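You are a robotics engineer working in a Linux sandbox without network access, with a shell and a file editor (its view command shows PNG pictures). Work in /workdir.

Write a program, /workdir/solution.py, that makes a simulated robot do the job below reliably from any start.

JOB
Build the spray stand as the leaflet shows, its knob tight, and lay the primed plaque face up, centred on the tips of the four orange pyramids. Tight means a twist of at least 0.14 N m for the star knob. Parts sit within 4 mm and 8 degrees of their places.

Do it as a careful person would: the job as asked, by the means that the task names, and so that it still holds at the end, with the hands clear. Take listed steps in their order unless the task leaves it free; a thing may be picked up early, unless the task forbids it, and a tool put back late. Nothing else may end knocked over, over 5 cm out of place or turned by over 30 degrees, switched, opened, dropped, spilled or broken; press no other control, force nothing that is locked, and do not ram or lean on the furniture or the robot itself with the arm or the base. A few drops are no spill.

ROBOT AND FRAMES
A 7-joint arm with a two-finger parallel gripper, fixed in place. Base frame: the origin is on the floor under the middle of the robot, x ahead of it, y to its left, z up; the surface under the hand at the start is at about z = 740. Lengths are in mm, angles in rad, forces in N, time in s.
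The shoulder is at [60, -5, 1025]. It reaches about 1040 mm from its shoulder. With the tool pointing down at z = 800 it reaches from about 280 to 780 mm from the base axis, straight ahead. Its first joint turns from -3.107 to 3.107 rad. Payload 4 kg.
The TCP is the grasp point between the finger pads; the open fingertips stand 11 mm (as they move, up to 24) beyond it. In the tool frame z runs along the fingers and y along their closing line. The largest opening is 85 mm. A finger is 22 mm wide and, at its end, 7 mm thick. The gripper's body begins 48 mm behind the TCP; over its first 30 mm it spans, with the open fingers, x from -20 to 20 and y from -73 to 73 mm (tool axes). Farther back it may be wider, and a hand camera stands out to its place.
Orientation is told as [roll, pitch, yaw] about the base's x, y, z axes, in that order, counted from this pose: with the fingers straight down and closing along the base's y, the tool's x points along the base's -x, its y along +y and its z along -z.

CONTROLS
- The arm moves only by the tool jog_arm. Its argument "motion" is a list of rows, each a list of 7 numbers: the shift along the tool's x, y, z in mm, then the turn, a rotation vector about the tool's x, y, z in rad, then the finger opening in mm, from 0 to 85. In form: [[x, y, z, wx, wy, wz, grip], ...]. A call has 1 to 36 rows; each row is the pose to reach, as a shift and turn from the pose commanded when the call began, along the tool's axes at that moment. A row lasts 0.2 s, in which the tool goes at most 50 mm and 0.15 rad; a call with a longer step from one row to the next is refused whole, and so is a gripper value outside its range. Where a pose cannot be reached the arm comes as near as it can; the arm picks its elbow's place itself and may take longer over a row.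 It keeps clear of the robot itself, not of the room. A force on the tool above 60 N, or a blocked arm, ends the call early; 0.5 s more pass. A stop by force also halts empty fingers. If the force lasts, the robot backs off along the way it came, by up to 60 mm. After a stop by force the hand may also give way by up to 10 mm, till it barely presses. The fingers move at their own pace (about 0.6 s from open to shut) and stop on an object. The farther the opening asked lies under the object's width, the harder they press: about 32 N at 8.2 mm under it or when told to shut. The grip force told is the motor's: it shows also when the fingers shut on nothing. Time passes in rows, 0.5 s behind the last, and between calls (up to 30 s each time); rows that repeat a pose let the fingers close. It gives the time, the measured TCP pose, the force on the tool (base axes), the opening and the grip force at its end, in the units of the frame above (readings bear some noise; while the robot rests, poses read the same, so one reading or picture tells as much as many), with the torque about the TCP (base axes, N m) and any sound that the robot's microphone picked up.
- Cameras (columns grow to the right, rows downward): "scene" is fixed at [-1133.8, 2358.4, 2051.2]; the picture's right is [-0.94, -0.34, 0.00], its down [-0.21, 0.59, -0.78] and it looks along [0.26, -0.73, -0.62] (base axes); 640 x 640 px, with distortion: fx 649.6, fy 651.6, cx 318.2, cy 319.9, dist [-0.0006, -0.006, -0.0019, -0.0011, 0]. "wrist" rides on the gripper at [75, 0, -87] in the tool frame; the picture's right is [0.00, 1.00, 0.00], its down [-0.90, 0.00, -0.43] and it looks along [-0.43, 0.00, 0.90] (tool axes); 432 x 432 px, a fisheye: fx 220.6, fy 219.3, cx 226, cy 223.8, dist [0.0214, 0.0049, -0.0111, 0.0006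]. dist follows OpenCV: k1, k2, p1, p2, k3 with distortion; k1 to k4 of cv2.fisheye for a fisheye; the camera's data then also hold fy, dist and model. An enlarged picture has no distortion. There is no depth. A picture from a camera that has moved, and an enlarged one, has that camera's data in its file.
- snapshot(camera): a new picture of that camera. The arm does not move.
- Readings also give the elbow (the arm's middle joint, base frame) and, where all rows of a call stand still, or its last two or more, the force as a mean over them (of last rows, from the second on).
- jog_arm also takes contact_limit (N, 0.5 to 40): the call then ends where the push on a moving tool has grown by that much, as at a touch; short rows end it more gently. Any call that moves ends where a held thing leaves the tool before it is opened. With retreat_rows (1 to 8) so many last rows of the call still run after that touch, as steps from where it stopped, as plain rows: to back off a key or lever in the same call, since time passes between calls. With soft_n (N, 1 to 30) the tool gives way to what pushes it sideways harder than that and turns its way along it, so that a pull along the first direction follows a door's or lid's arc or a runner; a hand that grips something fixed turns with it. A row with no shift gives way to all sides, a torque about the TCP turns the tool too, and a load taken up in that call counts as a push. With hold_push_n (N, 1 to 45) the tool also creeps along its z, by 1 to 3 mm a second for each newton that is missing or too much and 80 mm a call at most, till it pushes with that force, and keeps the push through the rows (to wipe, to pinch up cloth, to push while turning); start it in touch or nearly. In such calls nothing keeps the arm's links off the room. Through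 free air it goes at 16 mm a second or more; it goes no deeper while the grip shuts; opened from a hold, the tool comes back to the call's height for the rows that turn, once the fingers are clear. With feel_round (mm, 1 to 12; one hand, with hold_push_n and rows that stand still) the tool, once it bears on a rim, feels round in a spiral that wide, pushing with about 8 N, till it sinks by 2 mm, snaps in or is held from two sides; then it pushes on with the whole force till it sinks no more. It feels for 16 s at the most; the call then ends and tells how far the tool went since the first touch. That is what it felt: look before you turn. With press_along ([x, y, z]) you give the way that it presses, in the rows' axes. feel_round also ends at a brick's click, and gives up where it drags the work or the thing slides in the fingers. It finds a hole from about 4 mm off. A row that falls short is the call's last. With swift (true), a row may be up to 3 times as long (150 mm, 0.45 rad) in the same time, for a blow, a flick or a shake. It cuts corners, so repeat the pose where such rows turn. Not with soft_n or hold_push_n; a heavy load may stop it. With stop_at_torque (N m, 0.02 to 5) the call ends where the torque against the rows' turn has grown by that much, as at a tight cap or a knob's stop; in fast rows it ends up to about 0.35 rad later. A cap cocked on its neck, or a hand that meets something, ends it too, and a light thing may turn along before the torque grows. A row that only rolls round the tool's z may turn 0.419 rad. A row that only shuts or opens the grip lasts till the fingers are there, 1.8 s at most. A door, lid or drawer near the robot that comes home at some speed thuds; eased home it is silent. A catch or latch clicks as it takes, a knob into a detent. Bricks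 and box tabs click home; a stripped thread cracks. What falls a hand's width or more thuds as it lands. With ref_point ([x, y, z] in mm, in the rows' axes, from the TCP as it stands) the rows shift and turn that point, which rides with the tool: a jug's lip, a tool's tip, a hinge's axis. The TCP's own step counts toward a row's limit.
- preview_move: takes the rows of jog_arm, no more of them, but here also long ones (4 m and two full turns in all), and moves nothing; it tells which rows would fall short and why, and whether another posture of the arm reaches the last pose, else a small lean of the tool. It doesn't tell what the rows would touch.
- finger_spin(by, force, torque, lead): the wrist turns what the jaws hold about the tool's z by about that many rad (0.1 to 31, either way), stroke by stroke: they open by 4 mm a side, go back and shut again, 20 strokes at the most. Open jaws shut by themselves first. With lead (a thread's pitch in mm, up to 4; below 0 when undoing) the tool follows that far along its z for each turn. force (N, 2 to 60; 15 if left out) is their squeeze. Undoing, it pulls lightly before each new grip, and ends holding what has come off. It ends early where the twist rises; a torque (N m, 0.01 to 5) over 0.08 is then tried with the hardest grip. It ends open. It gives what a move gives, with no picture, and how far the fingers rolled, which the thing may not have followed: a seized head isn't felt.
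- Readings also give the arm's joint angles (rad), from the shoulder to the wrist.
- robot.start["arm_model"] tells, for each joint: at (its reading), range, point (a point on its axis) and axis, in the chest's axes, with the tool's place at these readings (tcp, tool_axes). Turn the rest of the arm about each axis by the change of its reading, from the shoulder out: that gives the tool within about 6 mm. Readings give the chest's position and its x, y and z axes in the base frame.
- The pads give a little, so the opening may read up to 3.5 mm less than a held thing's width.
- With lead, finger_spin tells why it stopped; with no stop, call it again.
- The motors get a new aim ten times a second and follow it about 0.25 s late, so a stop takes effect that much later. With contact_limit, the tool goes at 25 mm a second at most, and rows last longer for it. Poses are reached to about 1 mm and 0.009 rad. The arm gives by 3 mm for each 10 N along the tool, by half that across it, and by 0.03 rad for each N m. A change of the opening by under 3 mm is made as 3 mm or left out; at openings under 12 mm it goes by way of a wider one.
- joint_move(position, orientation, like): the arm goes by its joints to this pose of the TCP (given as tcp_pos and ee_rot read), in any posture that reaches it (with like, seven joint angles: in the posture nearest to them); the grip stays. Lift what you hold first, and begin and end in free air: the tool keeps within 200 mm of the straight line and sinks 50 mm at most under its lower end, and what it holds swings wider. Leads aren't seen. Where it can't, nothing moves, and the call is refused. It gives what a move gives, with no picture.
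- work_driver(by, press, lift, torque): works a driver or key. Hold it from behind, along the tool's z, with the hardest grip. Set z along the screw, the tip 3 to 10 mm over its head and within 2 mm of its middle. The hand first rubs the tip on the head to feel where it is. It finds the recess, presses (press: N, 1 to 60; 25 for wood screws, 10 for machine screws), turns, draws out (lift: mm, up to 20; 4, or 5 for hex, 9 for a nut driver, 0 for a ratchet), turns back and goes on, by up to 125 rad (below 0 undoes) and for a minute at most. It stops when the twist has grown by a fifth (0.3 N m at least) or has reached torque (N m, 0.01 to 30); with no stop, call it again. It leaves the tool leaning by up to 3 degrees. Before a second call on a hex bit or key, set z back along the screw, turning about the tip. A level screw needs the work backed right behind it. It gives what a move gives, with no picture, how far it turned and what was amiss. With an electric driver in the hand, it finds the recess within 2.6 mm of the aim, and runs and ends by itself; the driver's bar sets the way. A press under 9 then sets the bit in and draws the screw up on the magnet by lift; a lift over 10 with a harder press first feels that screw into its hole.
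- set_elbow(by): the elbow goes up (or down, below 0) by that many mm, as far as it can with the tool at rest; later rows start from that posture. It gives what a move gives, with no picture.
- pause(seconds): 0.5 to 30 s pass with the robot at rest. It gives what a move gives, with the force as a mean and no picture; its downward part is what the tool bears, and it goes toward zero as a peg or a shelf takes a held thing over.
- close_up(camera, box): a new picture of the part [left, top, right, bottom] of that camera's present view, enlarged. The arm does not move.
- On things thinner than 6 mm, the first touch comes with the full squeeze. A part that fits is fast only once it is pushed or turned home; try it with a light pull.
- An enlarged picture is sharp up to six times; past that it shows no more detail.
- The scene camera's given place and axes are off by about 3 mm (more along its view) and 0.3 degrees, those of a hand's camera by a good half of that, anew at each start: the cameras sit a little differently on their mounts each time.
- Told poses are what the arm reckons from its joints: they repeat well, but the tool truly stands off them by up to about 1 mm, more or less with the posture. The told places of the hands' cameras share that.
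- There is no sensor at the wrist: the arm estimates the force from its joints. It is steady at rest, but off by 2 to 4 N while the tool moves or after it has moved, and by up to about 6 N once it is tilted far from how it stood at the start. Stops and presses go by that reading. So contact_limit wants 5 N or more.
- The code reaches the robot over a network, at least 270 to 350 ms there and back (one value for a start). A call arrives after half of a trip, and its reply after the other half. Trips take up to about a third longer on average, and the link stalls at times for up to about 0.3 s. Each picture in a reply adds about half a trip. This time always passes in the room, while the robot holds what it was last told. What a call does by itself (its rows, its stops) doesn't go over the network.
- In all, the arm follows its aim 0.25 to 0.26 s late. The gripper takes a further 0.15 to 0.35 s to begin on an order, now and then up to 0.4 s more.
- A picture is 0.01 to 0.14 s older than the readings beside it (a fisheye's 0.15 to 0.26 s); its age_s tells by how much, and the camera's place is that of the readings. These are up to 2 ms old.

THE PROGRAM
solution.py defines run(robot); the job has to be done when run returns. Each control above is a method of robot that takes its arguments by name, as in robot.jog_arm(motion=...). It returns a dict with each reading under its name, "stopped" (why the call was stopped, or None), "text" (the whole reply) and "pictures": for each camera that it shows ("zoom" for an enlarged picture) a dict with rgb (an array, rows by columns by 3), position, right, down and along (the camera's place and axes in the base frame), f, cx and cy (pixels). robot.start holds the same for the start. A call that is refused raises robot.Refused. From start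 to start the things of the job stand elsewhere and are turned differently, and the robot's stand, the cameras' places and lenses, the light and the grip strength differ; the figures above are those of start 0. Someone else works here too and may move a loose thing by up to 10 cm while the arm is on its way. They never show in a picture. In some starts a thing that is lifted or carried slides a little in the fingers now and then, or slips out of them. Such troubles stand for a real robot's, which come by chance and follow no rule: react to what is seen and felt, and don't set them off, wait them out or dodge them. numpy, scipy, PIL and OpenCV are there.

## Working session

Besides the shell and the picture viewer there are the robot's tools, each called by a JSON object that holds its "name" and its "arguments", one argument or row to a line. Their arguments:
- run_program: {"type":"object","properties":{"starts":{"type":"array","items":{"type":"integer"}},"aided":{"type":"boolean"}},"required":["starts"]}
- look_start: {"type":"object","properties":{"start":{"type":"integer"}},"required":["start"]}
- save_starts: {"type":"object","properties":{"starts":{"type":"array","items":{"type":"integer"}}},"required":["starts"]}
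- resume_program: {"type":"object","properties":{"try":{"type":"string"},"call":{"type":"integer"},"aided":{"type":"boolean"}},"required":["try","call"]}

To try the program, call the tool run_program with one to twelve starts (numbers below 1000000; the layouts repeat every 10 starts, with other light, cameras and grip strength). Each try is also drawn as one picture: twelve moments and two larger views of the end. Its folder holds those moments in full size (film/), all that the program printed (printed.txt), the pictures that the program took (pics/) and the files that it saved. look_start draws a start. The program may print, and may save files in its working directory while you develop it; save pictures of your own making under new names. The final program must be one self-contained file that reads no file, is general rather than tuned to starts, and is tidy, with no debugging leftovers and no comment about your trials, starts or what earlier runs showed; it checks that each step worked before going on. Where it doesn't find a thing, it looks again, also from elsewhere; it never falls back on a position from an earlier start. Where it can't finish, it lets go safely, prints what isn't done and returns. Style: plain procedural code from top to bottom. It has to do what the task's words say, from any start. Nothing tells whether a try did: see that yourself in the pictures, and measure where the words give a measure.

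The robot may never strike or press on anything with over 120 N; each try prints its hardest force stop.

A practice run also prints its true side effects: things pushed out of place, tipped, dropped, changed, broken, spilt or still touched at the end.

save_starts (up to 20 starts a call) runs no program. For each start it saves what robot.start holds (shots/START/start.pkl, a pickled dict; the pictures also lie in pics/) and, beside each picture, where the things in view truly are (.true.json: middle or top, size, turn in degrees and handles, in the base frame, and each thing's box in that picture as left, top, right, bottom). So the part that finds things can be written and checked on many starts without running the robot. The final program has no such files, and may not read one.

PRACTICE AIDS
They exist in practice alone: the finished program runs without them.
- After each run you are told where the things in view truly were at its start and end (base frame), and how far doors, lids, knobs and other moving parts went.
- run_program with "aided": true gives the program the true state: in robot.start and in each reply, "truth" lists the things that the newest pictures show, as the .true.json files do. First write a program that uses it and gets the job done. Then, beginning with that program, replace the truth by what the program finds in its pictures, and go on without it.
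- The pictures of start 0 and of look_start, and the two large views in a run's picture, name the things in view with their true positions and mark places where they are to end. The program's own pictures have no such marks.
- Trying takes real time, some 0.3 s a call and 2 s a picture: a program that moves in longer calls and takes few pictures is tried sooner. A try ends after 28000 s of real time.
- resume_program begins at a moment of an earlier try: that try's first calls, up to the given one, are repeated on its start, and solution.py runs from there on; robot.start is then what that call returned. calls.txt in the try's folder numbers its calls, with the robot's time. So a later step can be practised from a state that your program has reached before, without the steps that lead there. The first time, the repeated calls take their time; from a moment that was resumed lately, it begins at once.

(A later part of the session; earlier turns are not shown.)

```bash
cd /workdir; cat src/f_grasp.py
```

```text
# ---------------------------------------------------------------- planning grips

STANDOFF, HARDEST = 45.0, 9.0
# What may point up when a part is let go on its way to standing upright, best first.
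STAGES = {"column": [UP, (1, 0, 0)], "knob": [UP, (0, 0.5, 0.866), (0, 1, 0), -UP],
          "pyramid": [UP, (0.375, 0, 0.927), SHAPES["pyramid"]["rests"][1]]}


def grip(cost, tip, yaw, width, lean=0, roll=0):
    """Two ways, the camera on either side, to hold a part with the fingertips round its point `tip`."""
    frame = shift(*tip) @ turn(0, 0, yaw * DEG) @ DOWN @ turn(roll * DEG, 0, 0) @ turn(0, lean * DEG, 0)
    return [{"cost": cost, "width": width, "lean": lean,
             "hold": inverse(frame @ turn(0, 0, flip) @ shift(0, 0, -fingertip(width)))} for flip in (0, PI)]


def corner_drop(lean):
    return 11 * abs(np.sin(lean * DEG))


GRIPS = {
    "column": [g for lean in (0, 15, 30, 40, 45, 50) for depth in (17, 23)
               for g in grip(lean / 25 + (depth == 17) * lean / 60, (0, 0, COLUMN / 2 - depth), 0, 34, lean)]
    + grip(2, (-8, 0, 0), 0, 34, 90),
    "blue arm": [g for lean in (0, 15) for g in grip(lean / 10, (0, 0, 2.5 + corner_drop(lean)), 0, 34, lean)],
    "white arm": [g for lean in (0, 12) for g in grip(lean / 6, (0, 0, 22 + corner_drop(lean)), 0, 34, lean)],
    "knob": [g for lean in (0, 15, 30) for yaw, width in ((0, 33), (15, 34.5), (30, 36), (45, 34.5))
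             for g in grip(lean / 15 + 0.3 * (yaw > 0), (0, 0, 5 + corner_drop(lean) / 2), yaw, width, lean)]
    + [g for lean, z in ((45, 10.3), (60, 11.5), (90, 10.5), (130, 7))
       for g in grip(3, (4.5, 2.6, z), 30, 35.5, lean)] + grip(3, (0, 0, 11.5), 30, 35.5, 180),
    # A standing pyramid is held by a ridge and the arch across from it, a fallen one by its top leg.
    "pyramid": [g for cost, tip, width, lean, roll in (
        (0, (2.2, 0, 16.4), 30, 0, -30), (1, (2.9, 0, 13.7), 31, 0, -20),
        (2, (2.5, 0, 15.3), 30.5, 15, -26), (2, (2.5, 0, 15.3), 30.5, -15, -26),
        (3, (2.4, 0, 15), 30.5, 0, -20), (5, (2, 0, 16.2), 30, 0, -20), (5, (0.9, 0, 18.9), 30, 0, -32.5))
        for g in grip(cost, tip, 90, width, lean, roll)]
    + [g for cost, tip, lean in ((2, (17.14, -1.13, -1.27), -65), (2, (13, -0.5, 0.5), -90),
                                 (2.5, (16.79, -0.3, 6.66), -110)) for g in grip(cost, tip, -6.3, 14, lean, -5.8)],
    "plaque": [g for lean in (0, -15, 15, -30, 30) for x, y, yaw in ((0, 72.8, 0), (-56.3, 27, 90), (56.3, 27, 90))
               for g in grip(abs(lean) / 25 + yaw / 180, (x, y, 2.5 + corner_drop(lean)), yaw, 33, lean)]}


def room_among(things):
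    """For margins from wide to narrow: a cost, the tops of the things, and the floor under those that are aloft."""
    top, floor = height_map(things), height_map([t for t in things if not aloft(t)])
    return [(cost, widened(top, margin), widened(floor, margin))
            for cost, margin in ((0, 12), (0.4, 8), (1.2, 4), (3, 2))]


def crowding(room, T, width, opening):
    """0 if the hand has ample room at T and on its way there, more if it has little; infinite if none."""
    wide = hand_shape(opening)["skin"]
    points = apply(T, np.vstack([hand_shape(width)["skin"], wide, wide - [0, 0, STANDOFF / 2]]))
    cells, z = cells_of(points), points[:, 2] - 1.2
    for cost, top, floor in room:
        clear = z > np.where(z < NOW["table"] + CEILING - 5, floor[cells], top[cells])
        if clear.all() and headroom(top, T @ shift(0, 0, -STANDOFF), wide) > 1.2:
            return cost
    return np.inf


def easiest(poses, way, room):
    """Of several poses of a part, the first preferred, the one that is easiest for this grip: (cost, pose, opening)."""
    options, best = [], (np.inf, None, None)
    for pose in poses:
        T = pose @ inverse(way["hold"])
        if T[2, 2] < -0.5:
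            misses = sum(apart(T, F)[0] < 10 and abs(T[:3, 1] @ F[:3, 1]) > 0.98 for F in NOW["misses"])
            cost = strain(T) + strain(raised(T @ shift(0, 0, -STANDOFF), 30)) + 1 + T[2, 2] + 1.5 * misses
            options.append((cost + length((pose - poses[0])[:3, 3]) / 200, pose, T))
    for cost, pose, T in sorted(options, key=lambda o: o[0]):
        for extra, opening in ((0, way["width"] + 15), (1, way["width"] + 8)):
            if cost + extra < best[0]:
                total = cost + extra + crowding(room, T, way["width"], opening)
                best = min(best, (total, pose, opening), key=lambda o: o[0])
    return best


def plan(thing, goals, obstacles, upright_grip=False):
    """The best way to take a thing and to set it down at one of the goals; its cost is infinite if there is none."""
    shape, room, best = SHAPES[thing["kind"]], room_among(obstacles), {"cost": np.inf}
    sunk = -headroom(height_map([]), thing["pose"], shape["corners"])
    starts = [raised(thing["pose"], sunk * (0 < sunk < 3)) @ twin for twin in shape["twins"]]
    goals = [goal @ twin for goal in goals for twin in shape["twins"]]
    for way in sorted(GRIPS[thing["kind"]], key=lambda g: g["cost"]):
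        if way["cost"] < best["cost"] and not (upright_grip and way["lean"]):
            taking, start, opening = easiest(starts, way, room)
            if way["cost"] + taking < best["cost"]:
                leaving, goal, release = easiest(goals, way, room)
                if way["cost"] + taking + leaving < best["cost"]:
                    best = dict(way, cost=way["cost"] + taking + leaving, start=start, opening=opening,
                                goal=goal, release=release)
    return best


def distance_from(cells):
    return CELL * cv2.distanceTransform(np.uint8(~cells), cv2.DIST_L2, 3)


def stretch(place):
    """0 for a place at the easiest reach, more for one that is nearer or farther."""
    return abs(length((place - SHOULDER)[:2]) - 540) / 100


def free_places(thing, up=UP):
    """Poses with this side up on the board or the table, well clear of the other things and of the stand to be."""
    shape, ground = SHAPES[thing["kind"]], height_map([])
    uneven = (widened(ground, 10) > -widened(-ground, 10)) | (ground > NOW["table"] + 20)
    space = distance_from(uneven | (height_map(others(thing) + stand_to_be()) > ground))
    bare, options = cv2.erode(np.uint8(NOW["bare"]), np.ones((21, 21))), []
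    rest = with_up(shape, np.array(up), 0, np.zeros(3))
    rest = raised(rest, -apply(rest, shape["corners"])[:, 2].min())
    turned = [turn(0, 0, yaw_of(NOW["board"]) + k * PI / 4) @ rest for k in range(8)]
    turned = [T for k, T in enumerate(turned) if not any(alike(shape, T, U, 1, 0.1) for U in turned[:k])]
    for x, y in lattice(np.arange(-480, 481, 20), np.arange(-280, 101, 20)):
        place = apply(NOW["board"], np.array([x, y, 0]))
        place[2] = ground[cells_of(place)]
        cell = tuple(np.clip(np.rint((place[:2] - MAP[0, 0]) / MAP_CELL).astype(int), 0, len(MAP) - 1))
        distance = length((place - placed(thing, "middle"))[:2])
        if distance > 60 and space[cells_of(place)] > 15 and (place[2] > NOW["table"] + 5 or bare[cell]):
            poses = [shift(*place) @ T for T in turned]
            clear = np.array([space[cells_of(apply(T, shape["corners"]))].min() for T in poses])
            if clear.max() > 6:
                cost = distance / 200 + stretch(place) + 60 / min(clear.max(), 50)
                options.append((cost, place, [T for T, c in zip(poses, clear) if c > max(6, clear.max() - 15)]))
    chosen = []
    for option in sorted(options, key=lambda o: o[0]):
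        if len(chosen) < 6 and all(length(option[1] - other[1]) > 55 for other in chosen):
            chosen.append(option)
    return [T for _, _, poses in chosen for T in poses]


def way_to_park(thing, obstacles):
    """A plan to move a thing to a free place, upright or as nearly so as can be; None if there is none.

    There it must be easy to take again: from above if it stands, else with the hand leaning over to stand it up.
    """
    twins, room = SHAPES[thing["kind"]]["twins"], room_among(obstacles + stand_to_be())
    for up in STAGES.get(thing["kind"], [UP]):
        if up[2] < 1 and tilt_of(thing["pose"]) < np.arccos(up[2]) - 0.3:
            break
        goals = free_places(thing, up)
        if up[2] == 1 or up[2] < 0.5:
            least, most = (0, 0) if up[2] == 1 else (40, 65) if up[2] > -1 else (130, 130)
            ways = [way for way in GRIPS[thing["kind"]] if least <= abs(way["lean"]) <= most]
            goals = [T for T in goals if any(easiest([T @ t for t in twins], way, room)[0] < 2.5 for way in ways)]
        way = plan(thing, goals, obstacles)
        if way["cost"] < np.inf:
            return way
    return None


def way_to_push(thing, obstacles):
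    """Tool poses between which the shut fingertips push a thing toward the open; None if there are none."""
    skin, middle = placed(thing, "skin"), placed(thing, "middle")
    room, room_before = room_among(obstacles), room_among(obstacles + [thing])
    _, top, floor = room[-1]
    space = np.minimum(distance_from(top > skin[:, 2].min() + 18), 90) / 25
    frames = [turn(0, 0, side) @ turn(lean * DEG, 0, 0) @ turn(0, 0, heading) @ DOWN @ shift(0, 0, -fingertip(0))
              for lean in (0, 12, 25, 40, 55) for side in np.arange(12 if lean else 1) * PI / 6
              for heading in np.arange(8) * PI / 4]
    frames = [raised(T, -apply(T, hand_shape(0)["skin"])[:, 2].min()) for T in frames]
    frames = [(strain(shift(*middle) @ T) + 2 * (1 + T[2, 2]), T) for T in frames]
    options = []
    for way in at_height(circle(1, 16), 0):
        steps = np.arange(15, 91, 15)
        free = np.cumprod([headroom(top if aloft(thing) else floor, shift(*s * way), skin) > -3 for s in steps])
        ahead = skin[np.abs((skin - middle) @ np.cross(way, UP)) < 18]
        start = middle + (((ahead - middle) @ way).min() - 17) * way
        for run in steps[free > 0][1::2]:
            end = middle + run * way
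            gain = space[cells_of(end)] - space[cells_of(middle)] + stretch(middle) - stretch(end)
            options += [(cost + height / 8 + 3 * max(0, -T[:3, 2] @ way) - gain,
                         shift(*start[:2], skin[:, 2].min() + height) @ T, (run + 10) * way)
                        for cost, T in frames for height in (3.5, 13) if gain > 0.3 and cost < np.inf]
    for _, T, run in sorted(options, key=lambda o: o[0]):
        if crowding(room_before[-2:], T, 0, 0) < np.inf and all(
                crowding(room[-2:], U, 0, 0) + strain(U) < np.inf for U in line(shift(*run) @ T, T, 12)):
            return T, shift(*run) @ T
    return None


# ---------------------------------------------------------------- taking and setting down

def approach(T, back, stages, limit=8):
    """Near T in stages from the side `back`, making up for the arm's lag. Returns how far off a touch stopped it."""
    for left in stages:
        for _ in range(3):
            before, lag = tool_pose(), NOW["aim"][:3, 3] - tool_pose()[:3, 3]
            stopped = slide(shift(*lag + left * back) @ T, 10, contact_limit=limit)
            if not stopped or apart(before, tool_pose())[0] < 1.5:
                break
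        if stopped:
            break
    return (tool_pose()[:3, 3] - T[:3, 3]) @ back


def seen_near(shape, T, place, radius, things):
    """Fit a shape that stands at about T to pictures of its edges round a place, taken from here."""
    edges = apply(T, shape["edges"][:, :3])
    views = looks_at(edges[length((edges - place)[:, :2]) < radius], 10)
    if not views:
        return T, 0.0
    return fit(shape, T, views, things, np.array([3, 3, 0.02, 2e-4, 2e-4, 0.1]), reaches=(3, 2, 1.5, 1, 0.7))[:2]


def aimed_anew(goal, radius):
    """A goal on the stand, put right by a look at the stand from where the hand is now."""
    foot = NOW["stand"][0]
    T, share = seen_near(joined_shape(NOW["stand"]), foot["pose"], goal[:3, 3], radius, others(*NOW["stand"]))
    moved = apply(T @ inverse(foot["pose"]), goal[:3, 3]) - goal[:3, 3]
    if share < 0.3 or length(moved) > 3:
        foot["known"] = False
        raise Trouble("the stand is not where it was")
    return shift(*moved) @ goal


def check_hold():
    """Measure how the held thing sits in the fingers."""
    kind, tool = NOW["held"]["kind"], tool_pose()
    shape, guess = SHAPES[kind], tool @ NOW["hold"]
    edges = apply(NOW["hold"], shape["edges"][:, :3])
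    views = looks_at(apply(tool, edges[length(edges[:, :2] - [20, 0]) < 62]), 10)
    views = [dict(view, hand=view["hand"][:1]) for view in views]
    loose = np.array([2, 0.6, 2, 0.03, 0.1, 0.3 if kind == "knob" else 0.03])
    best = fit(shape, guess, views, (), loose, tool)
    if best[1] < SURE:
        pivot, steps = tool @ shift(0, 0, 15), np.arange(-15, 15.1, 1.5)
        poses = [pivot @ turn(0, a * DEG, 0) @ inverse(pivot) @ guess for a in range(-45, 46, 3)]
        shifts = lattice(steps, [0], steps) @ tool[:3, :3].T
        best = max(best, best_fit(shape, poses, shifts, views, (), 8, loose=loose * [2, 1, 2, 1, 1, 1], axes=tool),
                   key=evidence)
    if best[1] < SURE - 0.25:
        raise Trouble(f"the {kind} doesn't sit in the fingers as it should")
    NOW["hold"] = inverse(tool) @ best[0]


def grasp(thing, way):
    """Go to a thing, check that it is still there, and shut the fingers on it."""
    kind, T = thing["kind"], way["start"] @ inverse(way["hold"])
    standoff = T @ shift(0, 0, -STANDOFF)
    travel(raised(standoff, 25), way["opening"])
    thing["known"] = False
    if slide(standoff, contact_limit=8):
        NOW["misses"].append(T)
        raise Trouble(f"something is in the way over the {kind}")
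    pose, share = seen_near(SHAPES[kind], way["start"], T[:3, 3], 75, others(thing))
    if share < SURE - 0.22 or apart(pose @ inverse(way["hold"]), T)[0] > 4:
        NOW["misses"].append(T)
        raise Trouble(f"the {kind} is not where it was")
    T = pose @ inverse(way["hold"])
    if approach(T, -T[:3, 2], (30, 12, 0)) < 2.5:
        set_gap(0)
    if abs(NOW["reply"]["finger_gap"] - way["width"]) > 3.5:
        NOW["misses"].append(T)
        set_gap(way["opening"])
        slide(standoff, 15)
        raise Trouble(f"the fingers missed the {kind}")
    NOW.update(held=thing, hold=way["hold"], width=way["width"], release=way["release"])


def take(thing, way):
    """Grasp a thing and lift it, first drawing it out if it lies under the cross arms."""
    grasp(thing, way)
    skin = placed(thing, "skin")
    low = skin[skin[:, 2] < NOW["table"] + CEILING - 5]
    roofed = widened(height_map([t for t in others() if aloft(t)]), 6) > NOW["table"] + CEILING
    out = unit((thing["pose"] - NOW["stand"][0]["pose"])[:3, 3] * [1, 1, 0])
    needed = next((s for s in range(0, 120, 6) if not roofed[cells_of(low + s * out)].any()), 0)
    if needed:
        slide(raised(NOW["aim"], 3))
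        slide(shift(*needed * out) @ NOW["aim"], 10, contact_limit=10)
    slide(raised(NOW["aim"], 20), 10)


def let_go():
    """Open the fingers and draw them back."""
    NOW["held"] = None
    set_gap(NOW["release"])
    slide(NOW["aim"] @ shift(0, 0, -STANDOFF), 15)


def hover(goal, height):
    """Carry the held thing to this height over its goal, and measure how it is held."""
    for _ in range(3):
        before = NOW["hold"]
        travel(raised(goal @ inverse(before), height))
        check_hold()
        if near(inverse(before), inverse(NOW["hold"]), 4, 0.08):
            return


def set_down(goal, in_dish=False):
    """Lower the held thing onto its goal, let go, and see where it has come to rest."""
    thing = NOW["held"]
    for leeway in (3.5, 12):
        hover(goal, 26)
        aim = aimed_anew(goal, 50) if in_dish else goal
        if approach(aim @ inverse(NOW["hold"]), UP, (14, 5, 0), 6) < leeway:
            let_go()
            find(thing)
            return
    raise Trouble(f"the {thing['kind']} met something on its way down")


def push(thing, start, end):
    travel(raised(start @ shift(0, 0, -STANDOFF), 25), 0)
    thing["known"] = False
    if not slide(start @ shift(0, 0, -STANDOFF), contact_limit=8) and approach(start, -start[:3, 2], (12, 0)) < 6:
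        approach(end, unit((start - end)[:3, 3]), (0,))
    run = (NOW["aim"] - start)[:3, 3] * [1, 1, 0]
    slide(shift(*-6 * unit(run)) @ NOW["aim"])
    slide(NOW["aim"] @ shift(0, 0, -STANDOFF), 15)
    thing["pose"] = shift(*run - 10 * unit(run)) @ thing["pose"]
    find(thing)


def park(thing):
    """Move a thing to a free place. If it can't be taken, push it into the open or move what is in the way."""
    neighbours = [t for t in others(thing, *NOW["stand"]) if t["known"] and gap_between(t, thing) < 90]
    for mover in [thing] + sorted(neighbours, key=lambda t: gap_between(t, thing)):
        without = others(thing, mover)
        if mover is not thing and not (way_to_park(thing, without) or way_to_push(thing, without)):
            continue
        way = way_to_park(mover, others(mover))
        if way:
            take(mover, way)
            return set_down(way["goal"])
        way = way_to_push(mover, others(mover))
        if way:
            return push(mover, *way)
    thing["known"] = False
    raise Trouble(f"there is no way to take the {thing['kind']}")


def fetch(thing, goals, upright_grip=False):
    """Take a thing so that it can be set down at one of the goals, which is returned."""
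    for attempt in range(7):
        way = plan(thing, goals, others(thing), upright_grip)
        if way["cost"] < HARDEST + 3 * attempt:
            take(thing, way)
            return way["goal"]
        park(thing)
    raise Trouble(f"there is no way to bring the {thing['kind']} to its place")
```

```bash
cd /workdir; cat src/g_job.py; cat dev/trace.py dev/x_resume.py dev/build.sh; cut -c1-700 runs/021_start36/log.txt | sed -n 5,26p
```

```text
# ---------------------------------------------------------------- the job

def mounted(kind):
    return any(t["kind"] == kind for t in NOW["stand"])


def sits_at(thing, goal, distance, degrees):
    return thing["known"] and alike(SHAPES[thing["kind"]], thing["pose"], goal, distance, degrees * DEG)


def dishes(arms):
    yaw = yaw_of(NOW["stand"][0]["pose"])
    return [shift(*apply(arm["pose"], np.array([side * DISH_REACH, 0, DISH_FLOOR]))) @ turn(0, 0, yaw)
            for arm in arms for side in (1, -1)]


def clear_room():
    """Move what lies where the hand could no longer get at it once the cross arms are on."""
    pyramids = [{"kind": "pyramid", "pose": dish} for dish in dishes(stand_to_be()[1:3])]
    roofed = widened(height_map(stand_to_be()), 8) > NOW["table"] + CEILING
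    for thing in all_of("knob") + all_of("pyramid"):
        if thing["known"]:
            later = others(thing, *all_of("blue arm"), *all_of("white arm")) + stand_to_be() + pyramids
            if roofed[cells_of(placed(thing, "skin"))].any() or (
                    gap_between(thing, NOW["stand"][0]) < 100
                    and plan(thing, free_places(thing), later)["cost"] > HARDEST / 2):
                park(thing)


def feel_way_down():
    """Where the held part has caught on an edge, feel round till it sinks."""
    jog([NOW["aim"]] * 2, hold_push_n=8, feel_round=3, press_along=(-UP @ NOW["aim"][:3, :3]).tolist())


def slip_over_post(kind):
    thing = all_of(kind)[0]
    find(thing)
    if not sits_at(thing, place_of(kind), 2.5, 6):
        goal = fetch(thing, [place_of(kind)])
        bottom = goal[2, 3] + SHAPES[kind]["corners"][:, 2].min() + (kind == "white arm") * ARM / 2
        to_post = NOW["stand"][0]["pose"][2, 3] + POST_TOP - bottom
        for _ in range(3):
            hover(goal, to_post + STUD_TOP - POST_TOP + 16)
            T = aimed_anew(goal, 130) @ inverse(NOW["hold"])
            if 2 < approach(T, UP, (to_post + 18, to_post + 5, 14, -0.5), 10) < to_post + 2:
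                feel_way_down()
            if approach(T, UP, (-0.5,), 10) < 2:
                break
        else:
            raise Trouble(f"the {kind} doesn't go over the post")
        let_go()
        find(thing)
        if not sits_at(thing, place_of(kind), 2.5, 6):
            raise Trouble(f"the {kind} is not seated")
    NOW["stand"].append(thing)


def start_on_stud(knob):
    """Bring the knob down over the stud's plain tip, to where the thread begins."""
    goal = fetch(knob, [place_of("knob") @ turn(0, 0, a * DEG) for a in (0, 20, 40)], upright_grip=True)
    to_stud = STUD_TOP - PLATE - COLUMN - BOSS
    for _ in range(3):
        hover(goal, to_stud + 16)
        if length(NOW["hold"][:2, 3]) > 2 or length(NOW["hold"][:2, 2]) > 0.06:
            raise Trouble("the knob sits askew in the fingers")
        T = aimed_anew(goal, 45) @ inverse(NOW["hold"])
        if approach(T, UP, (to_stud + 8, to_stud + 1, to_stud, to_stud - 5.5), 6) > to_stud - 4:
            feel_way_down()
        if tool_pose()[2, 3] - T[2, 3] < to_stud - 4:
            return
    raise Trouble("the knob doesn't go over the stud")


def screw_on_knob():
    knob, seat = all_of("knob")[0], place_of("knob")
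    find(knob)
    if length((knob["pose"] - seat)[:2, 3]) < 3 and abs(knob["pose"][2, 3] - seat[2, 3] - 3) < 7:
        pose = shift(*seat[:2, 3], knob["pose"][2, 3]) @ turn(0, 0, yaw_of(knob["pose"]))
        way = plan(dict(knob, pose=pose), [pose], others(knob), upright_grip=True)
        if way["cost"] == np.inf:
            raise Trouble("there is no room for the fingers at the knob")
        grasp(knob, way)
    else:
        start_on_stud(knob)
    NOW["held"], stopped = None, None
    for _ in range(5):
        NOW["reply"] = NOW["robot"].finger_spin(by=25, force=15, torque=TWIST, lead=PITCH)
        NOW["aim"], stopped = tool_pose(), NOW["reply"]["stopped"]
        if stopped:
            break
    knob["pose"] = tool_pose() @ NOW["hold"]
    let_go()
    find(knob)
    if "torque asked for" not in str(stopped) or apart(knob["pose"], seat)[0] > 2.5:
        raise Trouble("the knob is not tight")
    NOW["stand"].append(knob)
    for arm in NOW["stand"][2:4]:
        measure(arm, arm["pose"])


def set_pyramids():
    pyramids, plaque, places = all_of("pyramid"), all_of("plaque")[0], dishes(NOW["stand"][2:4])
    for _ in range(10):
        empty = [dish for dish in places if not any(sits_at(t, dish, 2.6, 5) for t in pyramids)]
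        if not empty:
            return
        find(plaque)
        if placed(plaque, "corners")[:, 2].max() > NOW["table"] + CEILING:
            park(plaque)
        for thing in pyramids:
            find(thing)
        empty = [dish for dish in places if not any(sits_at(t, dish, 2.6, 5) for t in pyramids)]
        loose = [t for t in pyramids if not any(sits_at(t, dish, 2.6, 5) for dish in places)]
        astray = [t for t in loose if aloft(t)]
        if len(astray) > 1:
            park(astray[0])
        elif loose:
            distances = np.array([[apart(t["pose"], dish)[0] for dish in empty] for t in loose])
            pairs = [(loose[i], empty[j]) for i, j in zip(*linear_sum_assignment(distances ** 2))]
            thing, dish = max(pairs, key=lambda p: length((p[1][:3, 3] - SHOULDER)[:2]))
            if astray:
                thing, dish = astray[0], min(empty, key=lambda T: apart(T, astray[0]["pose"])[0])
            set_down(fetch(thing, [dish]), in_dish=True)
    raise Trouble("the pyramids don't stand in their dishes")


def lay_plaque():
    plaque, foot = all_of("plaque")[0], NOW["stand"][0]["pose"]
    tips = np.mean([apply(t["pose"], PYRAMID * UP) for t in all_of("pyramid")], 0)
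    goal = shift(*(tips + foot[:3, 3])[:2] / 2, tips[2]) @ turn(0, 0, yaw_of(foot))
    find(plaque)
    if not sits_at(plaque, goal, 2.4, 3):
        set_down(fetch(plaque, [goal]))
    if not sits_at(plaque, goal, 2.4, 3):
        for pyramid in all_of("pyramid"):
            pyramid["known"] = sits_at(plaque, goal, 8, 3)
        raise Trouble("the plaque doesn't lie centred on the pyramids")


def put_down():
    """Lay what is still in the fingers on a free place, and note that what is near a dropped thing may have moved."""
    thing, NOW["width"] = NOW["held"], 0
    NOW["reply"] = NOW["robot"].pause(seconds=1)
    way, goal = {"hold": NOW["hold"], "width": NOW["reply"]["finger_gap"]}, None
    if way["width"] > 3:
        for up in (UP, thing["pose"][2, :3]):
            goals = [T @ twin for T in free_places(thing, up) for twin in SHAPES[thing["kind"]]["twins"]]
            goal = easiest(goals, way, room_among(others()))[1] if goal is None else goal
    try:
        if goal is not None:
            travel(raised(goal @ inverse(NOW["hold"]), 30))
            approach(goal @ inverse(NOW["hold"]), UP, (0,), 6)
        elif way["width"] > 3:
            approach(resting_poses(thing, thing["pose"])[0] @ inverse(NOW["hold"]), UP, (0,), 6)
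    finally:
        let_go()
        thing["pose"] = resting_poses(thing, thing["pose"])[0]
        for other in others(thing, *NOW["stand"]):
            other["known"] &= gap_between(other, thing) > 30


def recover():
    """Empty the hand, get it clear, and look again for what may have moved."""
    NOW["aim"] = tool_pose()
    if NOW["held"]:
        put_down()
    elif headroom(height_map(others()), NOW["aim"], carried_points()) < 5:
        NOW["gap"] = min(85, NOW["reply"]["finger_gap"] + 8)
        slide(NOW["aim"] @ shift(0, 0, -STANDOFF), 15, contact_limit=12)
    for thing in sorted(NOW["things"], key=lambda t: -SHAPES[t["kind"]]["radius"]):
        if not thing["known"]:
            look_for(thing)


def do_what_is_left():
    if not NOW["ready"]:
        swing_to(from_polar(azimuth(NOW["aim"][:3, 3]), 480, NOW["table"] + 320, 0, 0, 0))
        set_gap(85)
        calibrate_camera()
        find_parts()
        NOW["ready"] = True
    find(NOW["stand"][0])
    for kind in ("column", "blue arm", "white arm"):
        if not mounted(kind):
            if kind != "column":
                clear_room()
            slip_over_post(kind)
    if not mounted("knob"):
        screw_on_knob()
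    set_pyramids()
    lay_plaque()


def give_up():
    try:
        if NOW["held"]:
            put_down()
        travel(raised(NOW["aim"], 100))
    except (Trouble, NOW["robot"].Refused) as trouble:
        print(f"The hand may not be clear: {trouble}.")
    left = [f"the {kind}" for kind in PLACES if not mounted(kind)]
    if left or not all(any(sits_at(t, dish, 2.6, 5) for t in all_of("pyramid")) for dish in dishes(NOW["stand"][2:4])):
        left.append("the pyramids")
    print(f"Not done: {', '.join(left + ['the plaque'])} could not be put in place.")


def run(robot):
    NOW.update(robot=robot, reply=robot.start, lens=robot.start["pictures"]["wrist"], gap=85, table=740.0,
               held=None, things=[], stand=[], fixtures=[], misses=[], ready=False)
    NOW["aim"] = tool_pose()
    NOW["mount"] = inverse(tool_pose()) @ camera_pose(NOW["lens"])
    for setbacks in range(20):
        try:
            if setbacks and NOW["ready"]:
                recover()
            do_what_is_left()
            look_down_on(NOW["board"][:3, 3])
            print("Done: the stand is built, its knob is tight and the plaque lies on the pyramids.")
            return
        except (Trouble, robot.Refused) as trouble:
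            print(f"Setback: {trouble}.")
    give_up()


# ---- dev tracing
import pickle, time, builtins, traceback, os
LOG=open('log.txt','w'); T00=time.process_time(); COUNT=[0]; KEEP=[]
np.set_printoptions(precision=2,suppress=True,linewidth=200)
def log(*a): builtins.print('%5.0f'%NOW['reply'].get('clock',0) if 'reply' in NOW else '',*a,file=LOG,flush=True)
def print(*a): log('PRINT',*a,'[call %d]'%NOW['robot'].n); builtins.print(*a)
def ps(T): return '[%.1f %.1f %.1f | yaw %.1f tilt %.1f]'%(*T[:3,3],yaw_of(T)/DEG,tilt_of(T)/DEG)
def kind_of(shape): return next((k for k,s in SHAPES.items() if s is shape),'stand')
def overlay(view,shape,T,things=()):
    im=(255*(view['rgb'][...,::-1]/255.)**0.7).astype(np.uint8).copy(); bl=view['hand']+bodies_of(things)
    _,px,_,_=seen_edges(view,shape,T,bl); _,off,clear,_=match_edges(view,shape,T,bl,1.0)
    hits=np.minimum(1,2*clear)*np.exp(-(off/(0.55+shape['radius']/300))**2)
    for (u,v),h in zip(px,hits): cv2.circle(im,(int(round(u*8)),int(round(v*8))),8,(0,255,0) if h>.5 else (0,0,255),-1,cv2.LINE_AA,3)
    return im
def dump(tag,shape,T,views,things,share,guess,extra=''):
    COUNT[0]+=1; name='v%03d_%s_%s'%(COUNT[0],tag,kind_of(shape).replace(' ','_'))
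    if views: cv2.imwrite(name+'.jpg',np.hstack([overlay(v,shape,T,things) for v in views]))
    log(name,'share %.2f'%share,ps(T),'d',(apply(T,shape['middle'])-apply(guess,shape['middle'])).round(1),'rot',(rotvec(T@inverse(guess))/DEG).round(1),'n',len(views),extra)
    pickle.dump(dict(tag=tag,kind=kind_of(shape),T=T,guess=guess,things=[dict(t) for t in things],stand=[dict(t) for t in NOW.get('stand',[])],gap=NOW['reply']['finger_gap'],held=NOW['held'] and (NOW['held']['kind'],NOW['hold']),
        views=[{k:x for k,x in v.items() if k not in('hand','slopes','maps','colours')} for v in views]),open(name+'.pkl','wb'))
def save_state(tag):
    pickle.dump({k:v for k,v in NOW.items() if k not in ('robot','reply')},open('state_%s_%d.pkl'%(tag,NOW['robot'].n),'wb'))
_locate=locate
def locate(shape,guess,views,things):
    t=time.process_time(); T,q=_locate(shape,guess,views,things); dump('locate',shape,T,views,things,q,guess,'%.0fs'%(time.process_time()-t)); return T,q
_fit=fit; FITS=[]
def fit(shape,T,views,*a,**k):
    r=_fit(shape,T,views,*a,**k); FITS.append((r,views)); del FITS[:-30]; return r
_seen_near=seen_near
def seen_near(shape,T,place,radius,things):
    FITS.clear(); U,q=_seen_near(shape,T,place,radius,things); dump('near',shape,U,FITS[-1][1] if FITS else [],things,q,T); return U,q
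_check_hold=check_hold
def check_hold():
    FITS.clear(); H=NOW['hold']; sh=SHAPES[NOW['held']['kind']]
    try: _check_hold()
    finally:
        r,views=max(FITS,key=lambda f:f[0][2]); N=inverse(tool_pose())@r[0]
        dump('hold',sh,r[0],views,[],r[1],tool_pose()@H,'gap %.1f'%NOW['reply']['finger_gap'])
_plan=plan
def plan(thing,*a,**k):
    t=time.process_time(); w=_plan(thing,*a,**k)
    log('plan',thing['kind'],ps(thing['pose']),'cost %.2f'%w['cost'],*([] if w['cost']==np.inf else ['lean',w['lean'],'w',w['width'],w['opening'],w['release'],'goal',ps(w['goal'])]),'%.1fs'%(time.process_time()-t)); return w
_jog=jog
def jog(poses,gap=None,**o):
    r=_jog(poses,gap,**o)
    if r or o or gap is not None: log('  jog',len(poses),gap,o,'err',(tool_pose()-poses[-1])[:3,3].round(1),'F',NOW['reply']['wrist_force'],'gap',NOW['reply']['finger_gap'],r and r[:70])
    return r
_spot=spot
def spot(kind,views,count,*a):
    r=_spot(kind,views,count,*a); log('spot',kind,[('%.2f'%s,ps(T)) for s,T in r]); return r
_find_parts=find_parts
def find_parts():
    _find_parts(); log('board',ps(NOW['board']),'table',NOW['table'],'mount',NOW['mount'][:3,3])
class Spy:
    def __init__(s,r): s.r=r; s.start=r.start; s.Refused=r.Refused; s.n=0
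    def __getattr__(s,k):
        def f(**a):
            s.n+=1; r=getattr(s.r,k)(**a)
            if k=='finger_spin': log('call',s.n,'spin',a,r['tcp_pos'],r['finger_gap'],r['stopped'],[l for l in r['text'].split('\n') if 'roll' in l or 'sound' in l])
            elif 'sound' in r.get('text',''): log('call',s.n,[l for l in r['text'].split('\n') if 'sound' in l])
            if 'feel_round' in a: log('FEEL',r['text'][:400].replace('\n',' | '))
            if 'left the tool' in str(r.get('stopped')): log('SLIP at',r['tcp_pos'],'gap',r['finger_gap'],r['stopped'])
            return r
        return f
def _step(name):
    inner=globals()[name]
    def f(*a,**k):
        log('==== STEP',name,[x['kind'] if isinstance(x,dict) else x for x in a],'after call',NOW['robot'].n)
        if name not in ('park','put_down'): save_state(name)
        return inner(*a,**k)
    globals()[name]=f
for _n in ('slip_over_post','screw_on_knob','set_pyramids','lay_plaque','park','put_down'): _step(_n)
_run=run
def run(robot):
    try: _run(Spy(robot))
    except Exception: print(traceback.format_exc()[-900:])
    log('cpu %.0f'%(time.process_time()-T00),'calls',NOW['robot'].n)
    for t in NOW['things']: log('END',t['kind'],ps(t['pose']))


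# ---- dev: go on from a saved state
import pickle, glob
def load_state(path):
    st=pickle.load(open(path,'rb')); NOW.update(st); NOW['reply']=NOW['robot'].start
_left=do_what_is_left
def do_what_is_left():
    if not NOW['ready']:
        load_state(STATE); 
        if 'hook' in globals(): hook()
    _left()
_run0=run
def run(robot):
    robot.start.setdefault('pictures',{})
    robot.start['pictures']['wrist']=pickle.load(open(STATE,'rb'))['lens']
    _run0(robot)
#!/bin/bash
# usage: dev/build.sh [extra dev files]
cd /workdir; cat src/*.py "$@" > solution.py; python3 -c "import ast;ast.parse(open('solution.py').read())"; wc -l solution.py
  262 ==== STEP slip_over_post ['white arm'] after call 0
  262 plan white arm [626.6 320.3 754.7 | yaw -0.1 tilt 0.0] cost 1.20 lean 0 w 34 49 49 goal [627.2 -49.2 815.8 | yaw 44.9 tilt 0.0] 0.4s
  269   jog 1 None {'contact_limit': 8} err [-3.9 -0.6 -4.7] F [-0.6, 1.1, 0.9] gap 48.7 None
  269 v001_near_white_arm share 0.92 [626.9 320.3 755.1 | yaw -0.0 tilt 0.0] d [ 0.3  0.  -0. ] rot [0. 0. 0.] n 1 
  271   jog 2 None {'contact_limit': 8} err [-3.4 -0.6 -4.3] F [0.3, 1.4, 1.1] gap 48.7 None
  273   jog 2 None {'contact_limit': 8} err [-3.5 -0.8 -3.9] F [-1.2, 1.0, 2.5] gap 48.7 None
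  274   jog 2 None {'contact_limit': 8} err [-3.7 -0.6 -4.4] F [-0.7, 1.3, 1.5] gap 48.7 None
  276   jog 2 0 {} err [-3.9 -0.6 -4. ] F [-1.5, 1.4, 1.2] gap 34.0 None
  285 v002_hold_white_arm share 0.93 [625.1 -49.9 865.7 | yaw 45.2 tilt 0.3] d [-0.2  0.   0.4] rot [ 0.   0.3 -0. ] n 2 gap 34.0
  285 v003_near_stand share 0.92 [626.5 -49.6 755.8 | yaw -90.0 tilt 0.0] d [-0.6 -0.4  0. ] rot [0. 0. 0.] n 2 
  289   jog 2 None {'contact_limit': 10} err [-2.2 -0.1 -2.4] F [-0.7, 0.7, -1.1] gap 34.0 None
  290   jog 2 None {'contact_limit': 10} err [-1.9 -0.6 -2. ] F [-0.8, 0.8, -0.7] gap 34.0 None
  291   jog 2 None {'contact_limit': 10} err [-2.2 -0.4 -2.8] F [0.3, 0.3, -0.5] gap 34.0 None
  293   jog 2 None {'contact_limit': 10} err [-2.  -0.1  6.7] F [-0.7, 1.5, 1.1] gap 34.0 stopped in row 2: the force on the tool changed by as much as was aske
  294   jog 1 None {'contact_limit': 10} err [-0.3  0.5  9.6] F [-0.1, 0.3, 0.4] gap 34.0 stopped in row 1: the force on the tool changed by as much as was aske
  294 FEEL clock: 301.4 | tcp_pos: [627.0, -49.8, 860.2] | ee_rot: [0.012, -0.002, -2.356] | wrist_force: [0.0, 0.6, 1.3] | mean force: [-1.48, 0.51, 5.98] | moment: [0.01, 0.13, 0.02] | finger_gap: 34.0 | finger_force: 30.8 | joint angles: [-0.312, 0.822, -0.438, 1.304, 0.37, 1.086, 0.613] | elbow: [350.1, -100.1, 1313.0] | joints allow a turn about the tool's z of: [4.538, -2.793] | the tool went since the first touch: [0.6, -0
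  301   jog 2 None {'hold_push_n': 8, 'feel_round': 3, 'press_along': [-0.001999998666666933, -0.009999813334506662, 0.9999480005173311]} err [ 0.7 -0.7 -9.9] F [0.0, 0.6, 1.3] gap 34.0 stopped in row 2: it sank and bears again, or is held from two sides; 
  302   jog 1 None {'contact_limit': 10} err [ 0.6 -0.4 -0.1] F [-0.5, 1.1, 1.1] gap 34.0 None
  304   jog 2 49 {} err [ 0.3  0.2 -0.1] F [-0.3, 0.9, 0.7] gap 48.7 None
  312 v004_locate_white_arm share 0.91 [627.0 -49.2 814.9 | yaw 45.0 tilt 0.0] d [-0.1  0.9 -0.3] rot [0.1 0.  0. ] n 4 2s
  312 ==== STEP screw_on_knob [] after call 29
  312 PRINT Traceback (most recent call last):
```

```bash
cd /workdir; dev/build.sh dev/trace.py
```

```text
1738 solution.py
```

{"name": "run_program", "arguments": {
  "starts": [41,42,43,48,49]
}}

```text
start 41: the program ran to its end; ended at 764 s after 327 calls; force stops 0; side effects: none; picture: runs/022_start41/film.png
truly, at the start (base frame, mm): square column middle [416.0, -354.0, 765.0], turned -171.0 degrees; blue cross arm middle [627.0, 205.0, 765.0], turned 0.0 degrees; white cross arm middle [627.0, 320.0, 771.0], turned 0.0 degrees; orange pyramid middle [552.0, 108.0, 778.0], turned 120.0 degrees; orange pyramid middle [512.0, -47.0, 778.0], turned -174.0 degrees; orange pyramid middle [709.0, -222.0, 778.0], turned 15.0 degrees; orange pyramid middle [747.0, -63.0, 778.0], turned -157.0 degrees; primed plaque middle [672.0, -360.0, 784.0], turned -90.0 degrees; star knob middle [436.0, -277.0, 749.0], turned 95.0 degrees; stand foot middle [627.0, -50.0, 807.0], turned -90.0 degrees; spray kit board middle [627.0, -50.0, 757.0], turned -90.0 degrees
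truly, at the end (base frame, mm): square column middle [627.0, -49.0, 790.0], turned 135.0 degrees; blue cross arm middle [627.0, -49.0, 825.0], turned -46.0 degrees; white cross arm middle [627.0, -49.0, 831.0], turned 45.0 degrees; orange pyramid middle [677.0, 8.0, 853.0], turned 150.0 degrees; orange pyramid middle [565.0, 8.0, 853.0], turned 151.0 degrees; orange pyramid middle [685.0, -102.0, 853.0], turned 31.0 degrees; orange pyramid middle [575.0, -101.0, 853.0], turned 30.0 degrees; primed plaque middle [628.0, -49.0, 886.0], turned -90.0 degrees; star knob middle [627.0, -50.0, 856.0], turned 151.0 degrees; stand foot middle [627.0, -50.0, 807.0], turned -90.0 degrees; spray kit board middle [627.0, -50.0, 757.0], turned -90.0 degrees
Done: the stand is built, its knob is tight and the plaque lies on the pyramids.

start 42: the program ran to its end; ended at 784 s after 333 calls; force stops 0; side effects: none; picture: runs/022_start42/film.png
truly, at the start (base frame, mm): square column middle [472.0, -624.0, 757.0], turned 9.0 degrees; blue cross arm middle [627.0, 105.0, 765.0], turned 0.0 degrees; white cross arm middle [627.0, 220.0, 771.0], turned 0.0 degrees; orange pyramid middle [552.0, 8.0, 778.0], turned 120.0 degrees; orange pyramid middle [408.0, -301.0, 763.0], turned 175.0 degrees; orange pyramid middle [773.0, -232.0, 776.0], turned 127.0 degrees; orange pyramid middle [757.0, -42.0, 778.0], turned -161.0 degrees; primed plaque middle [672.0, -460.0, 784.0], turned -90.0 degrees; star knob middle [424.0, -417.0, 749.0], turned -27.0 degrees
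truly, at the end (base frame, mm): square column middle [626.0, -150.0, 790.0], turned -45.0 degrees; blue cross arm middle [627.0, -150.0, 825.0], turned -45.0 degrees; white cross arm middle [627.0, -150.0, 831.0], turned 45.0 degrees; orange pyramid middle [565.0, -94.0, 853.0], turned 150.0 degrees; orange pyramid middle [677.0, -207.0, 853.0], turned 150.0 degrees; orange pyramid middle [565.0, -206.0, 853.0], turned 150.0 degrees; orange pyramid middle [677.0, -93.0, 853.0], turned 150.0 degrees; primed plaque middle [628.0, -151.0, 886.0], turned -90.0 degrees; star knob middle [627.0, -150.0, 856.0], turned -87.0 degrees; stand foot middle [627.0, -150.0, 807.0], turned -90.0 degrees; spray kit board middle [627.0, -150.0, 757.0], turned -90.0 degrees
truly, parts that move: brown carton back bottom flap turns from 90 (shut) to 0 (open) degrees: 0 at the start, 0 to 0 on the way, 0 at the end; brown carton front bottom flap turns from 90 (shut) to 0 (open) degrees: 0 at the start, 0 to 0 on the way, 0 at the end; brown carton left bottom flap turns from 90 (shut) to 0 (open) degrees: 0 at the start, 0 to 0 on the way, 0 at the end
Setback: the pyramid doesn't sit in the fingers as it should.
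Done: the stand is built, its knob is tight and the plaque lies on the pyramids.

start 43: the program ran to its end; ended at 726 s after 310 calls; force stops 0; side effects: none; picture: runs/022_start43/film.png
truly, at the start (base frame, mm): square column middle [490.0, -262.0, 780.0], turned -36.0 degrees; blue cross arm middle [627.0, 205.0, 765.0], turned 0.0 degrees; white cross arm middle [627.0, 320.0, 771.0], turned 0.0 degrees; orange pyramid middle [552.0, 108.0, 778.0], turned 120.0 degrees; orange pyramid middle [497.0, 16.0, 778.0], turned -2.0 degrees; orange pyramid middle [659.0, -198.0, 778.0], turned -103.0 degrees; orange pyramid middle [697.0, 83.0, 778.0], turned -39.0 degrees; primed plaque middle [672.0, -360.0, 784.0], turned -90.0 degrees; star knob middle [452.0, -334.0, 752.0], turned 70.0 degrees; stand foot middle [627.0, -50.0, 807.0], turned -90.0 degrees; spray kit board middle [627.0, -50.0, 757.0], turned -90.0 degrees
truly, at the end (base frame, mm): square column middle [627.0, -49.0, 790.0], turned -45.0 degrees; blue cross arm middle [628.0, -50.0, 825.0], turned -45.0 degrees; white cross arm middle [628.0, -50.0, 831.0], turned 45.0 degrees; orange pyramid middle [564.0, -106.0, 853.0], turned 150.0 degrees; orange pyramid middle [574.0, 12.0, 853.0], turned 30.0 degrees; orange pyramid middle [687.0, -111.0, 853.0], turned -90.0 degrees; orange pyramid middle [688.0, 1.0, 853.0], turned -90.0 degrees; primed plaque middle [628.0, -50.0, 886.0], turned -90.0 degrees; star knob middle [627.0, -50.0, 856.0], turned 150.0 degrees; stand foot middle [627.0, -50.0, 807.0], turned -90.0 degrees; spray kit board middle [627.0, -50.0, 757.0], turned -90.0 degrees
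truly, parts that move: brown carton right bottom flap turns from 90 (shut) to 0 (open) degrees: -0 at the start, -0 to -0 on the way, -0 at the end; brown carton back bottom flap turns from 90 (shut) to 0 (open) degrees: 0 at the start, 0 to 0 on the way, 0 at the end; brown carton front bottom flap turns from 90 (shut) to 0 (open) degrees: 0 at the start, 0 to 0 on the way, 0 at the end; brown carton left bottom flap turns from 90 (shut) to 0 (open) degrees: 0 at the start, 0 to 0 on the way, 0 at the end
Done: the stand is built, its knob is tight and the plaque lies on the pyramids.

start 48: the program ran to its end; ended at 796 s after 341 calls; force stops 0; side effects: none; picture: runs/022_start48/film.png
truly, at the start (base frame, mm): square column middle [27.0, -643.0, 765.0], turned -111.0 degrees; blue cross arm middle [553.0, -405.0, 765.0], turned -45.0 degrees; white cross arm middle [634.0, -323.0, 771.0], turned -45.0 degrees; orange pyramid middle [431.0, -420.0, 778.0], turned 75.0 degrees; orange pyramid middle [161.0, -596.0, 778.0], turned 89.0 degrees; orange pyramid middle [435.0, -695.0, 778.0], turned -136.0 degrees; orange pyramid middle [507.0, -497.0, 778.0], turned 146.0 degrees; primed plaque middle [185.0, -836.0, 784.0], turned -135.0 degrees; star knob middle [17.0, -724.0, 764.0], turned -159.0 degrees; stand foot middle [373.0, -585.0, 807.0], turned -135.0 degrees; spray kit board middle [373.0, -585.0, 757.0], turned -135.0 degrees
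truly, at the end (base frame, mm): square column middle [373.0, -584.0, 790.0], turned -180.0 degrees; blue cross arm middle [373.0, -585.0, 825.0], turned -90.0 degrees; white cross arm middle [372.0, -585.0, 831.0], turned 0.0 degrees; orange pyramid middle [367.0, -501.0, 853.0], turned 106.0 degrees; orange pyramid middle [369.0, -660.0, 853.0], turned 106.0 degrees; orange pyramid middle [288.0, -581.0, 853.0], turned 105.0 degrees; orange pyramid middle [447.0, -581.0, 853.0], turned 105.0 degrees; primed plaque middle [372.0, -586.0, 886.0], turned -134.0 degrees; star knob middle [372.0, -585.0, 856.0], turned -14.0 degrees; stand foot middle [372.0, -585.0, 807.0], turned -135.0 degrees; spray kit board middle [373.0, -585.0, 757.0], turned -135.0 degrees
Setback: the pyramid is not where it was.
Done: the stand is built, its knob is tight and the plaque lies on the pyramids.

start 49: the program ran to its end; ended at 788 s after 348 calls; force stops 0; side effects: none; picture: runs/022_start49/film.png
truly, at the start (base frame, mm): square column middle [152.0, -520.0, 765.0], turned -80.0 degrees; blue cross arm middle [624.0, -334.0, 765.0], turned -45.0 degrees; white cross arm middle [705.0, -252.0, 771.0], turned -45.0 degrees; orange pyramid middle [502.0, -349.0, 778.0], turned 75.0 degrees; orange pyramid middle [341.0, -353.0, 767.0], turned 77.0 degrees; orange pyramid middle [458.0, -673.0, 778.0], turned -135.0 degrees; orange pyramid middle [572.0, -459.0, 778.0], turned 24.0 degrees; primed plaque middle [256.0, -765.0, 784.0], turned -135.0 degrees; star knob middle [149.0, -715.0, 764.0], turned -7.0 degrees; stand foot middle [443.0, -514.0, 807.0], turned -135.0 degrees; spray kit board middle [443.0, -514.0, 757.0], turned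 -135.0 degrees
truly, at the end (base frame, mm): square column middle [443.0, -514.0, 790.0], turned 180.0 degrees; blue cross arm middle [443.0, -514.0, 825.0], turned -91.0 degrees; white cross arm middle [443.0, -515.0, 831.0], turned -1.0 degrees; orange pyramid middle [519.0, -512.0, 853.0], turned 106.0 degrees; orange pyramid middle [449.0, -592.0, 853.0], turned -15.0 degrees; orange pyramid middle [362.0, -521.0, 853.0], turned -135.0 degrees; orange pyramid middle [450.0, -432.0, 853.0], turned -16.0 degrees; primed plaque middle [444.0, -514.0, 886.0], turned -135.0 degrees; star knob middle [443.0, -514.0, 856.0], turned 107.0 degrees; stand foot middle [443.0, -514.0, 807.0], turned -135.0 degrees; spray kit board middle [443.0, -514.0, 757.0], turned -135.0 degrees
Done: the stand is built, its knob is tight and the plaque lies on the pyramids.
```

```bash
cd /workdir; grep -n "PRINT\|SLIP\|FEEL\|STEP put" runs/022_start4*/log.txt | cut -c1-200; grep -n -B14 -A22 "doesn't sit" runs/022_start42/log.txt | cut -c1-210
```

```text
runs/022_start41/log.txt:107:  309 FEEL clock: 326.6 | tcp_pos: [628.1, -48.8, 860.3] | ee_rot: [0.002, 0.007, -2.396] | wrist_force: [-1.1, -4.3, 6.3] | mean force: [-1.71, -0.24, 6.86] | moment: [-0
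runs/022_start41/log.txt:204:  763 PRINT Done: the stand is built, its knob is tight and the plaque lies on the pyramids. [call 327]
runs/022_start42/log.txt:59:  250 PRINT Setback: the pyramid doesn't sit in the fingers as it should. [call 122]
runs/022_start42/log.txt:60:  250 ==== STEP put_down [] after call 122
runs/022_start42/log.txt:195:  783 PRINT Done: the stand is built, its knob is tight and the plaque lies on the pyramids. [call 333]
runs/022_start43/log.txt:188:  726 PRINT Done: the stand is built, its knob is tight and the plaque lies on the pyramids. [call 310]
runs/022_start48/log.txt:46:  169 PRINT Setback: the pyramid is not where it was. [call 88]
runs/022_start48/log.txt:211:  795 PRINT Done: the stand is built, its knob is tight and the plaque lies on the pyramids. [call 341]
runs/022_start49/log.txt:215:  787 PRINT Done: the stand is built, its knob is tight and the plaque lies on the pyramids. [call 348]
45-  212   jog 2 None {'contact_limit': 10} err [-0.7  2.1  0. ] F [2.6, 1.2, 3.3] gap 33.9 None
46-  213   jog 1 None {'contact_limit': 10} err [-0.6  2.6  0.7] F [3.6, 2.6, 3.9] gap 33.9 None
47-  216   jog 2 49 {} err [-0.7  2.5  0.5] F [0.9, -0.4, 2.3] gap 48.7 None
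48-  226 v019_locate_column share 0.86 [626.0 -149.9 790.6 | yaw 45.3 tilt 0.0] d [-0.7 -0.3 -0.1] rot [-0.4  0.4 -0.1] n 2 1s
49-  226 plan pyramid [770.2 -235.8 752.5 | yaw 8.7 tilt 19.9] cost inf 0.7s
50-  226 ==== STEP park ['pyramid'] after call 111
51-  226 plan pyramid [770.2 -235.8 752.5 | yaw 8.7 tilt 19.9] cost 1.41 lean 0 w 30 45 45 goal [347.1 -450.3 740.3 | yaw 44.9 tilt 0.0] 0.2s
52-  234   jog 1 None {'contact_limit': 8} err [-1.4  0.5 -1.1] F [0.0, -0.3, 1.8] gap 44.7 None
53-  234 v020_near_pyramid share 0.85 [769.9 -235.7 752.5 | yaw 8.7 tilt 19.9] d [-0.3  0.1 -0. ] rot [-0.   0.   0.1] n 1 
54-  236   jog 2 None {'contact_limit': 8} err [-1.3  0.8 -0.9] F [2.6, 0.7, 0.8] gap 44.7 None
55-  238   jog 2 None {'contact_limit': 8} err [-0.6  0.4 -0.7] F [1.3, 1.4, -0.1] gap 44.7 None
56-  239   jog 2 None {'contact_limit': 8} err [-0.9  0.9 -0.8] F [1.6, 0.8, -0.1] gap 44.7 None
57-  241   jog 2 0 {} err [-1.1  0.9 -0.9] F [-0.4, 0.9, -0.1] gap 29.6 None
58-  250 v021_hold_pyramid share 0.41 [343.5 -438.8 756.2 | yaw 42.5 tilt 4.0] d [ -4.4  13.  -10.4] rot [-3.1 -2.7 -2.4] n 1 gap 29.3
59:  250 PRINT Setback: the pyramid doesn't sit in the fingers as it should. [call 122]
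60-  250 ==== STEP put_down [] after call 122
61-  258   jog 3 None {'contact_limit': 6} err [-0.2 -0.9 -0.6] F [1.6, -0.2, 0.0] gap 29.3 None
62-  260   jog 2 45 {} err [ 0.5 -0.3  0.1] F [2.2, -0.2, -0.2] gap 45.2 None
63-  267 v022_locate_pyramid share 0.85 [360.6 -514.3 740.2 | yaw 30.9 tilt 0.0] d [-6.2 -2.7 -0.3] rot [0.5 0.  0.8] n 2 1s
64-  267 plan pyramid [761.0 -37.9 755.5 | yaw -41.5 tilt 0.0] cost 0.31 lean 0 w 30 45 45 goal [428.2 329.6 740.3 | yaw -75.1 tilt 0.0] 0.1s
65-  267 plan pyramid [557.0 4.8 754.6 | yaw -0.1 tilt 0.0] cost 0.27 lean 0 w 30 45 45 goal [408.2 329.6 740.3 | yaw -90.1 tilt 0.0] 0.1s
66-  267 ==== STEP slip_over_post ['blue arm'] after call 131
67-  267 plan blue arm [627.1 105.0 755.1 | yaw -0.1 tilt 0.0] cost 1.20 lean 0 w 34 49 49 goal [627.3 -149.9 815.3 | yaw -45.1 tilt 0.0] 0.1s
68-  277   jog 1 None {'contact_limit': 8} err [-2.1  0.5 -1.2] F [1.6, 1.2, 1.2] gap 49.3 None
69-  277 v023_near_blue_arm share 0.90 [627.0 105.2 755.3 | yaw -0.1 tilt 0.0] d [-0.2  0.2  0. ] rot [ 0.  0. -0.] n 1 
70-  279   jog 2 None {'contact_limit': 8} err [-2.   0.6 -1.3] F [0.1, 0.7, 0.4] gap 49.3 None
71-  280   jog 2 None {'contact_limit': 8} err [-2.3  1.  -1.2] F [2.8, 0.1, 0.7] gap 49.3 None
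72-  282   jog 2 None {'contact_limit': 8} err [-2.3  0.9 -1.6] F [0.7, 0.9, 0.1] gap 49.3 None
73-  283   jog 2 0 {} err [-2.2  0.9 -1.1] F [1.3, 0.5, 1.1] gap 33.9 None
74-  289 v024_hold_blue_arm share 0.92 [625.7 -148.7 875.6 | yaw -45.1 tilt 0.2] d [-0.4  0.1 -0.1] rot [ 0.4  0.2 -0.1] n 4 gap 33.9
75-  289 v025_near_stand share 0.75 [626.7 -150.2 755.3 | yaw -89.7 tilt 0.0] d [-0.6 -0.2 -0. ] rot [-0.  -0.   0.4] n 2 
76-  294   jog 2 None {'contact_limit': 10} err [-1.3  0.8 -0.3] F [2.1, 0.7, 0.5] gap 33.9 None
77-  295   jog 2 None {'contact_limit': 10} err [-1.7  0.7 -0.9] F [2.0, 0.1, -1.0] gap 33.9 None
78-  297   jog 3 None {'contact_limit': 10} err [-1.3  0.6 -0.8] F [2.2, 0.7, -1.1] gap 33.9 None
79-  298   jog 2 None {'contact_limit': 10} err [-1.5  1.  -0.1] F [-0.3, 0.0, 2.0] gap 33.9 None
80-  300   jog 1 None {'contact_limit': 10} err [-1.4  1.   0.4] F [-0.2, 0.8, 2.9] gap 33.9 None
81-  301   jog 2 49 {} err [-1.4  1.1 -0.7] F [0.6, 0.7, 0.6] gap 48.7 None
```

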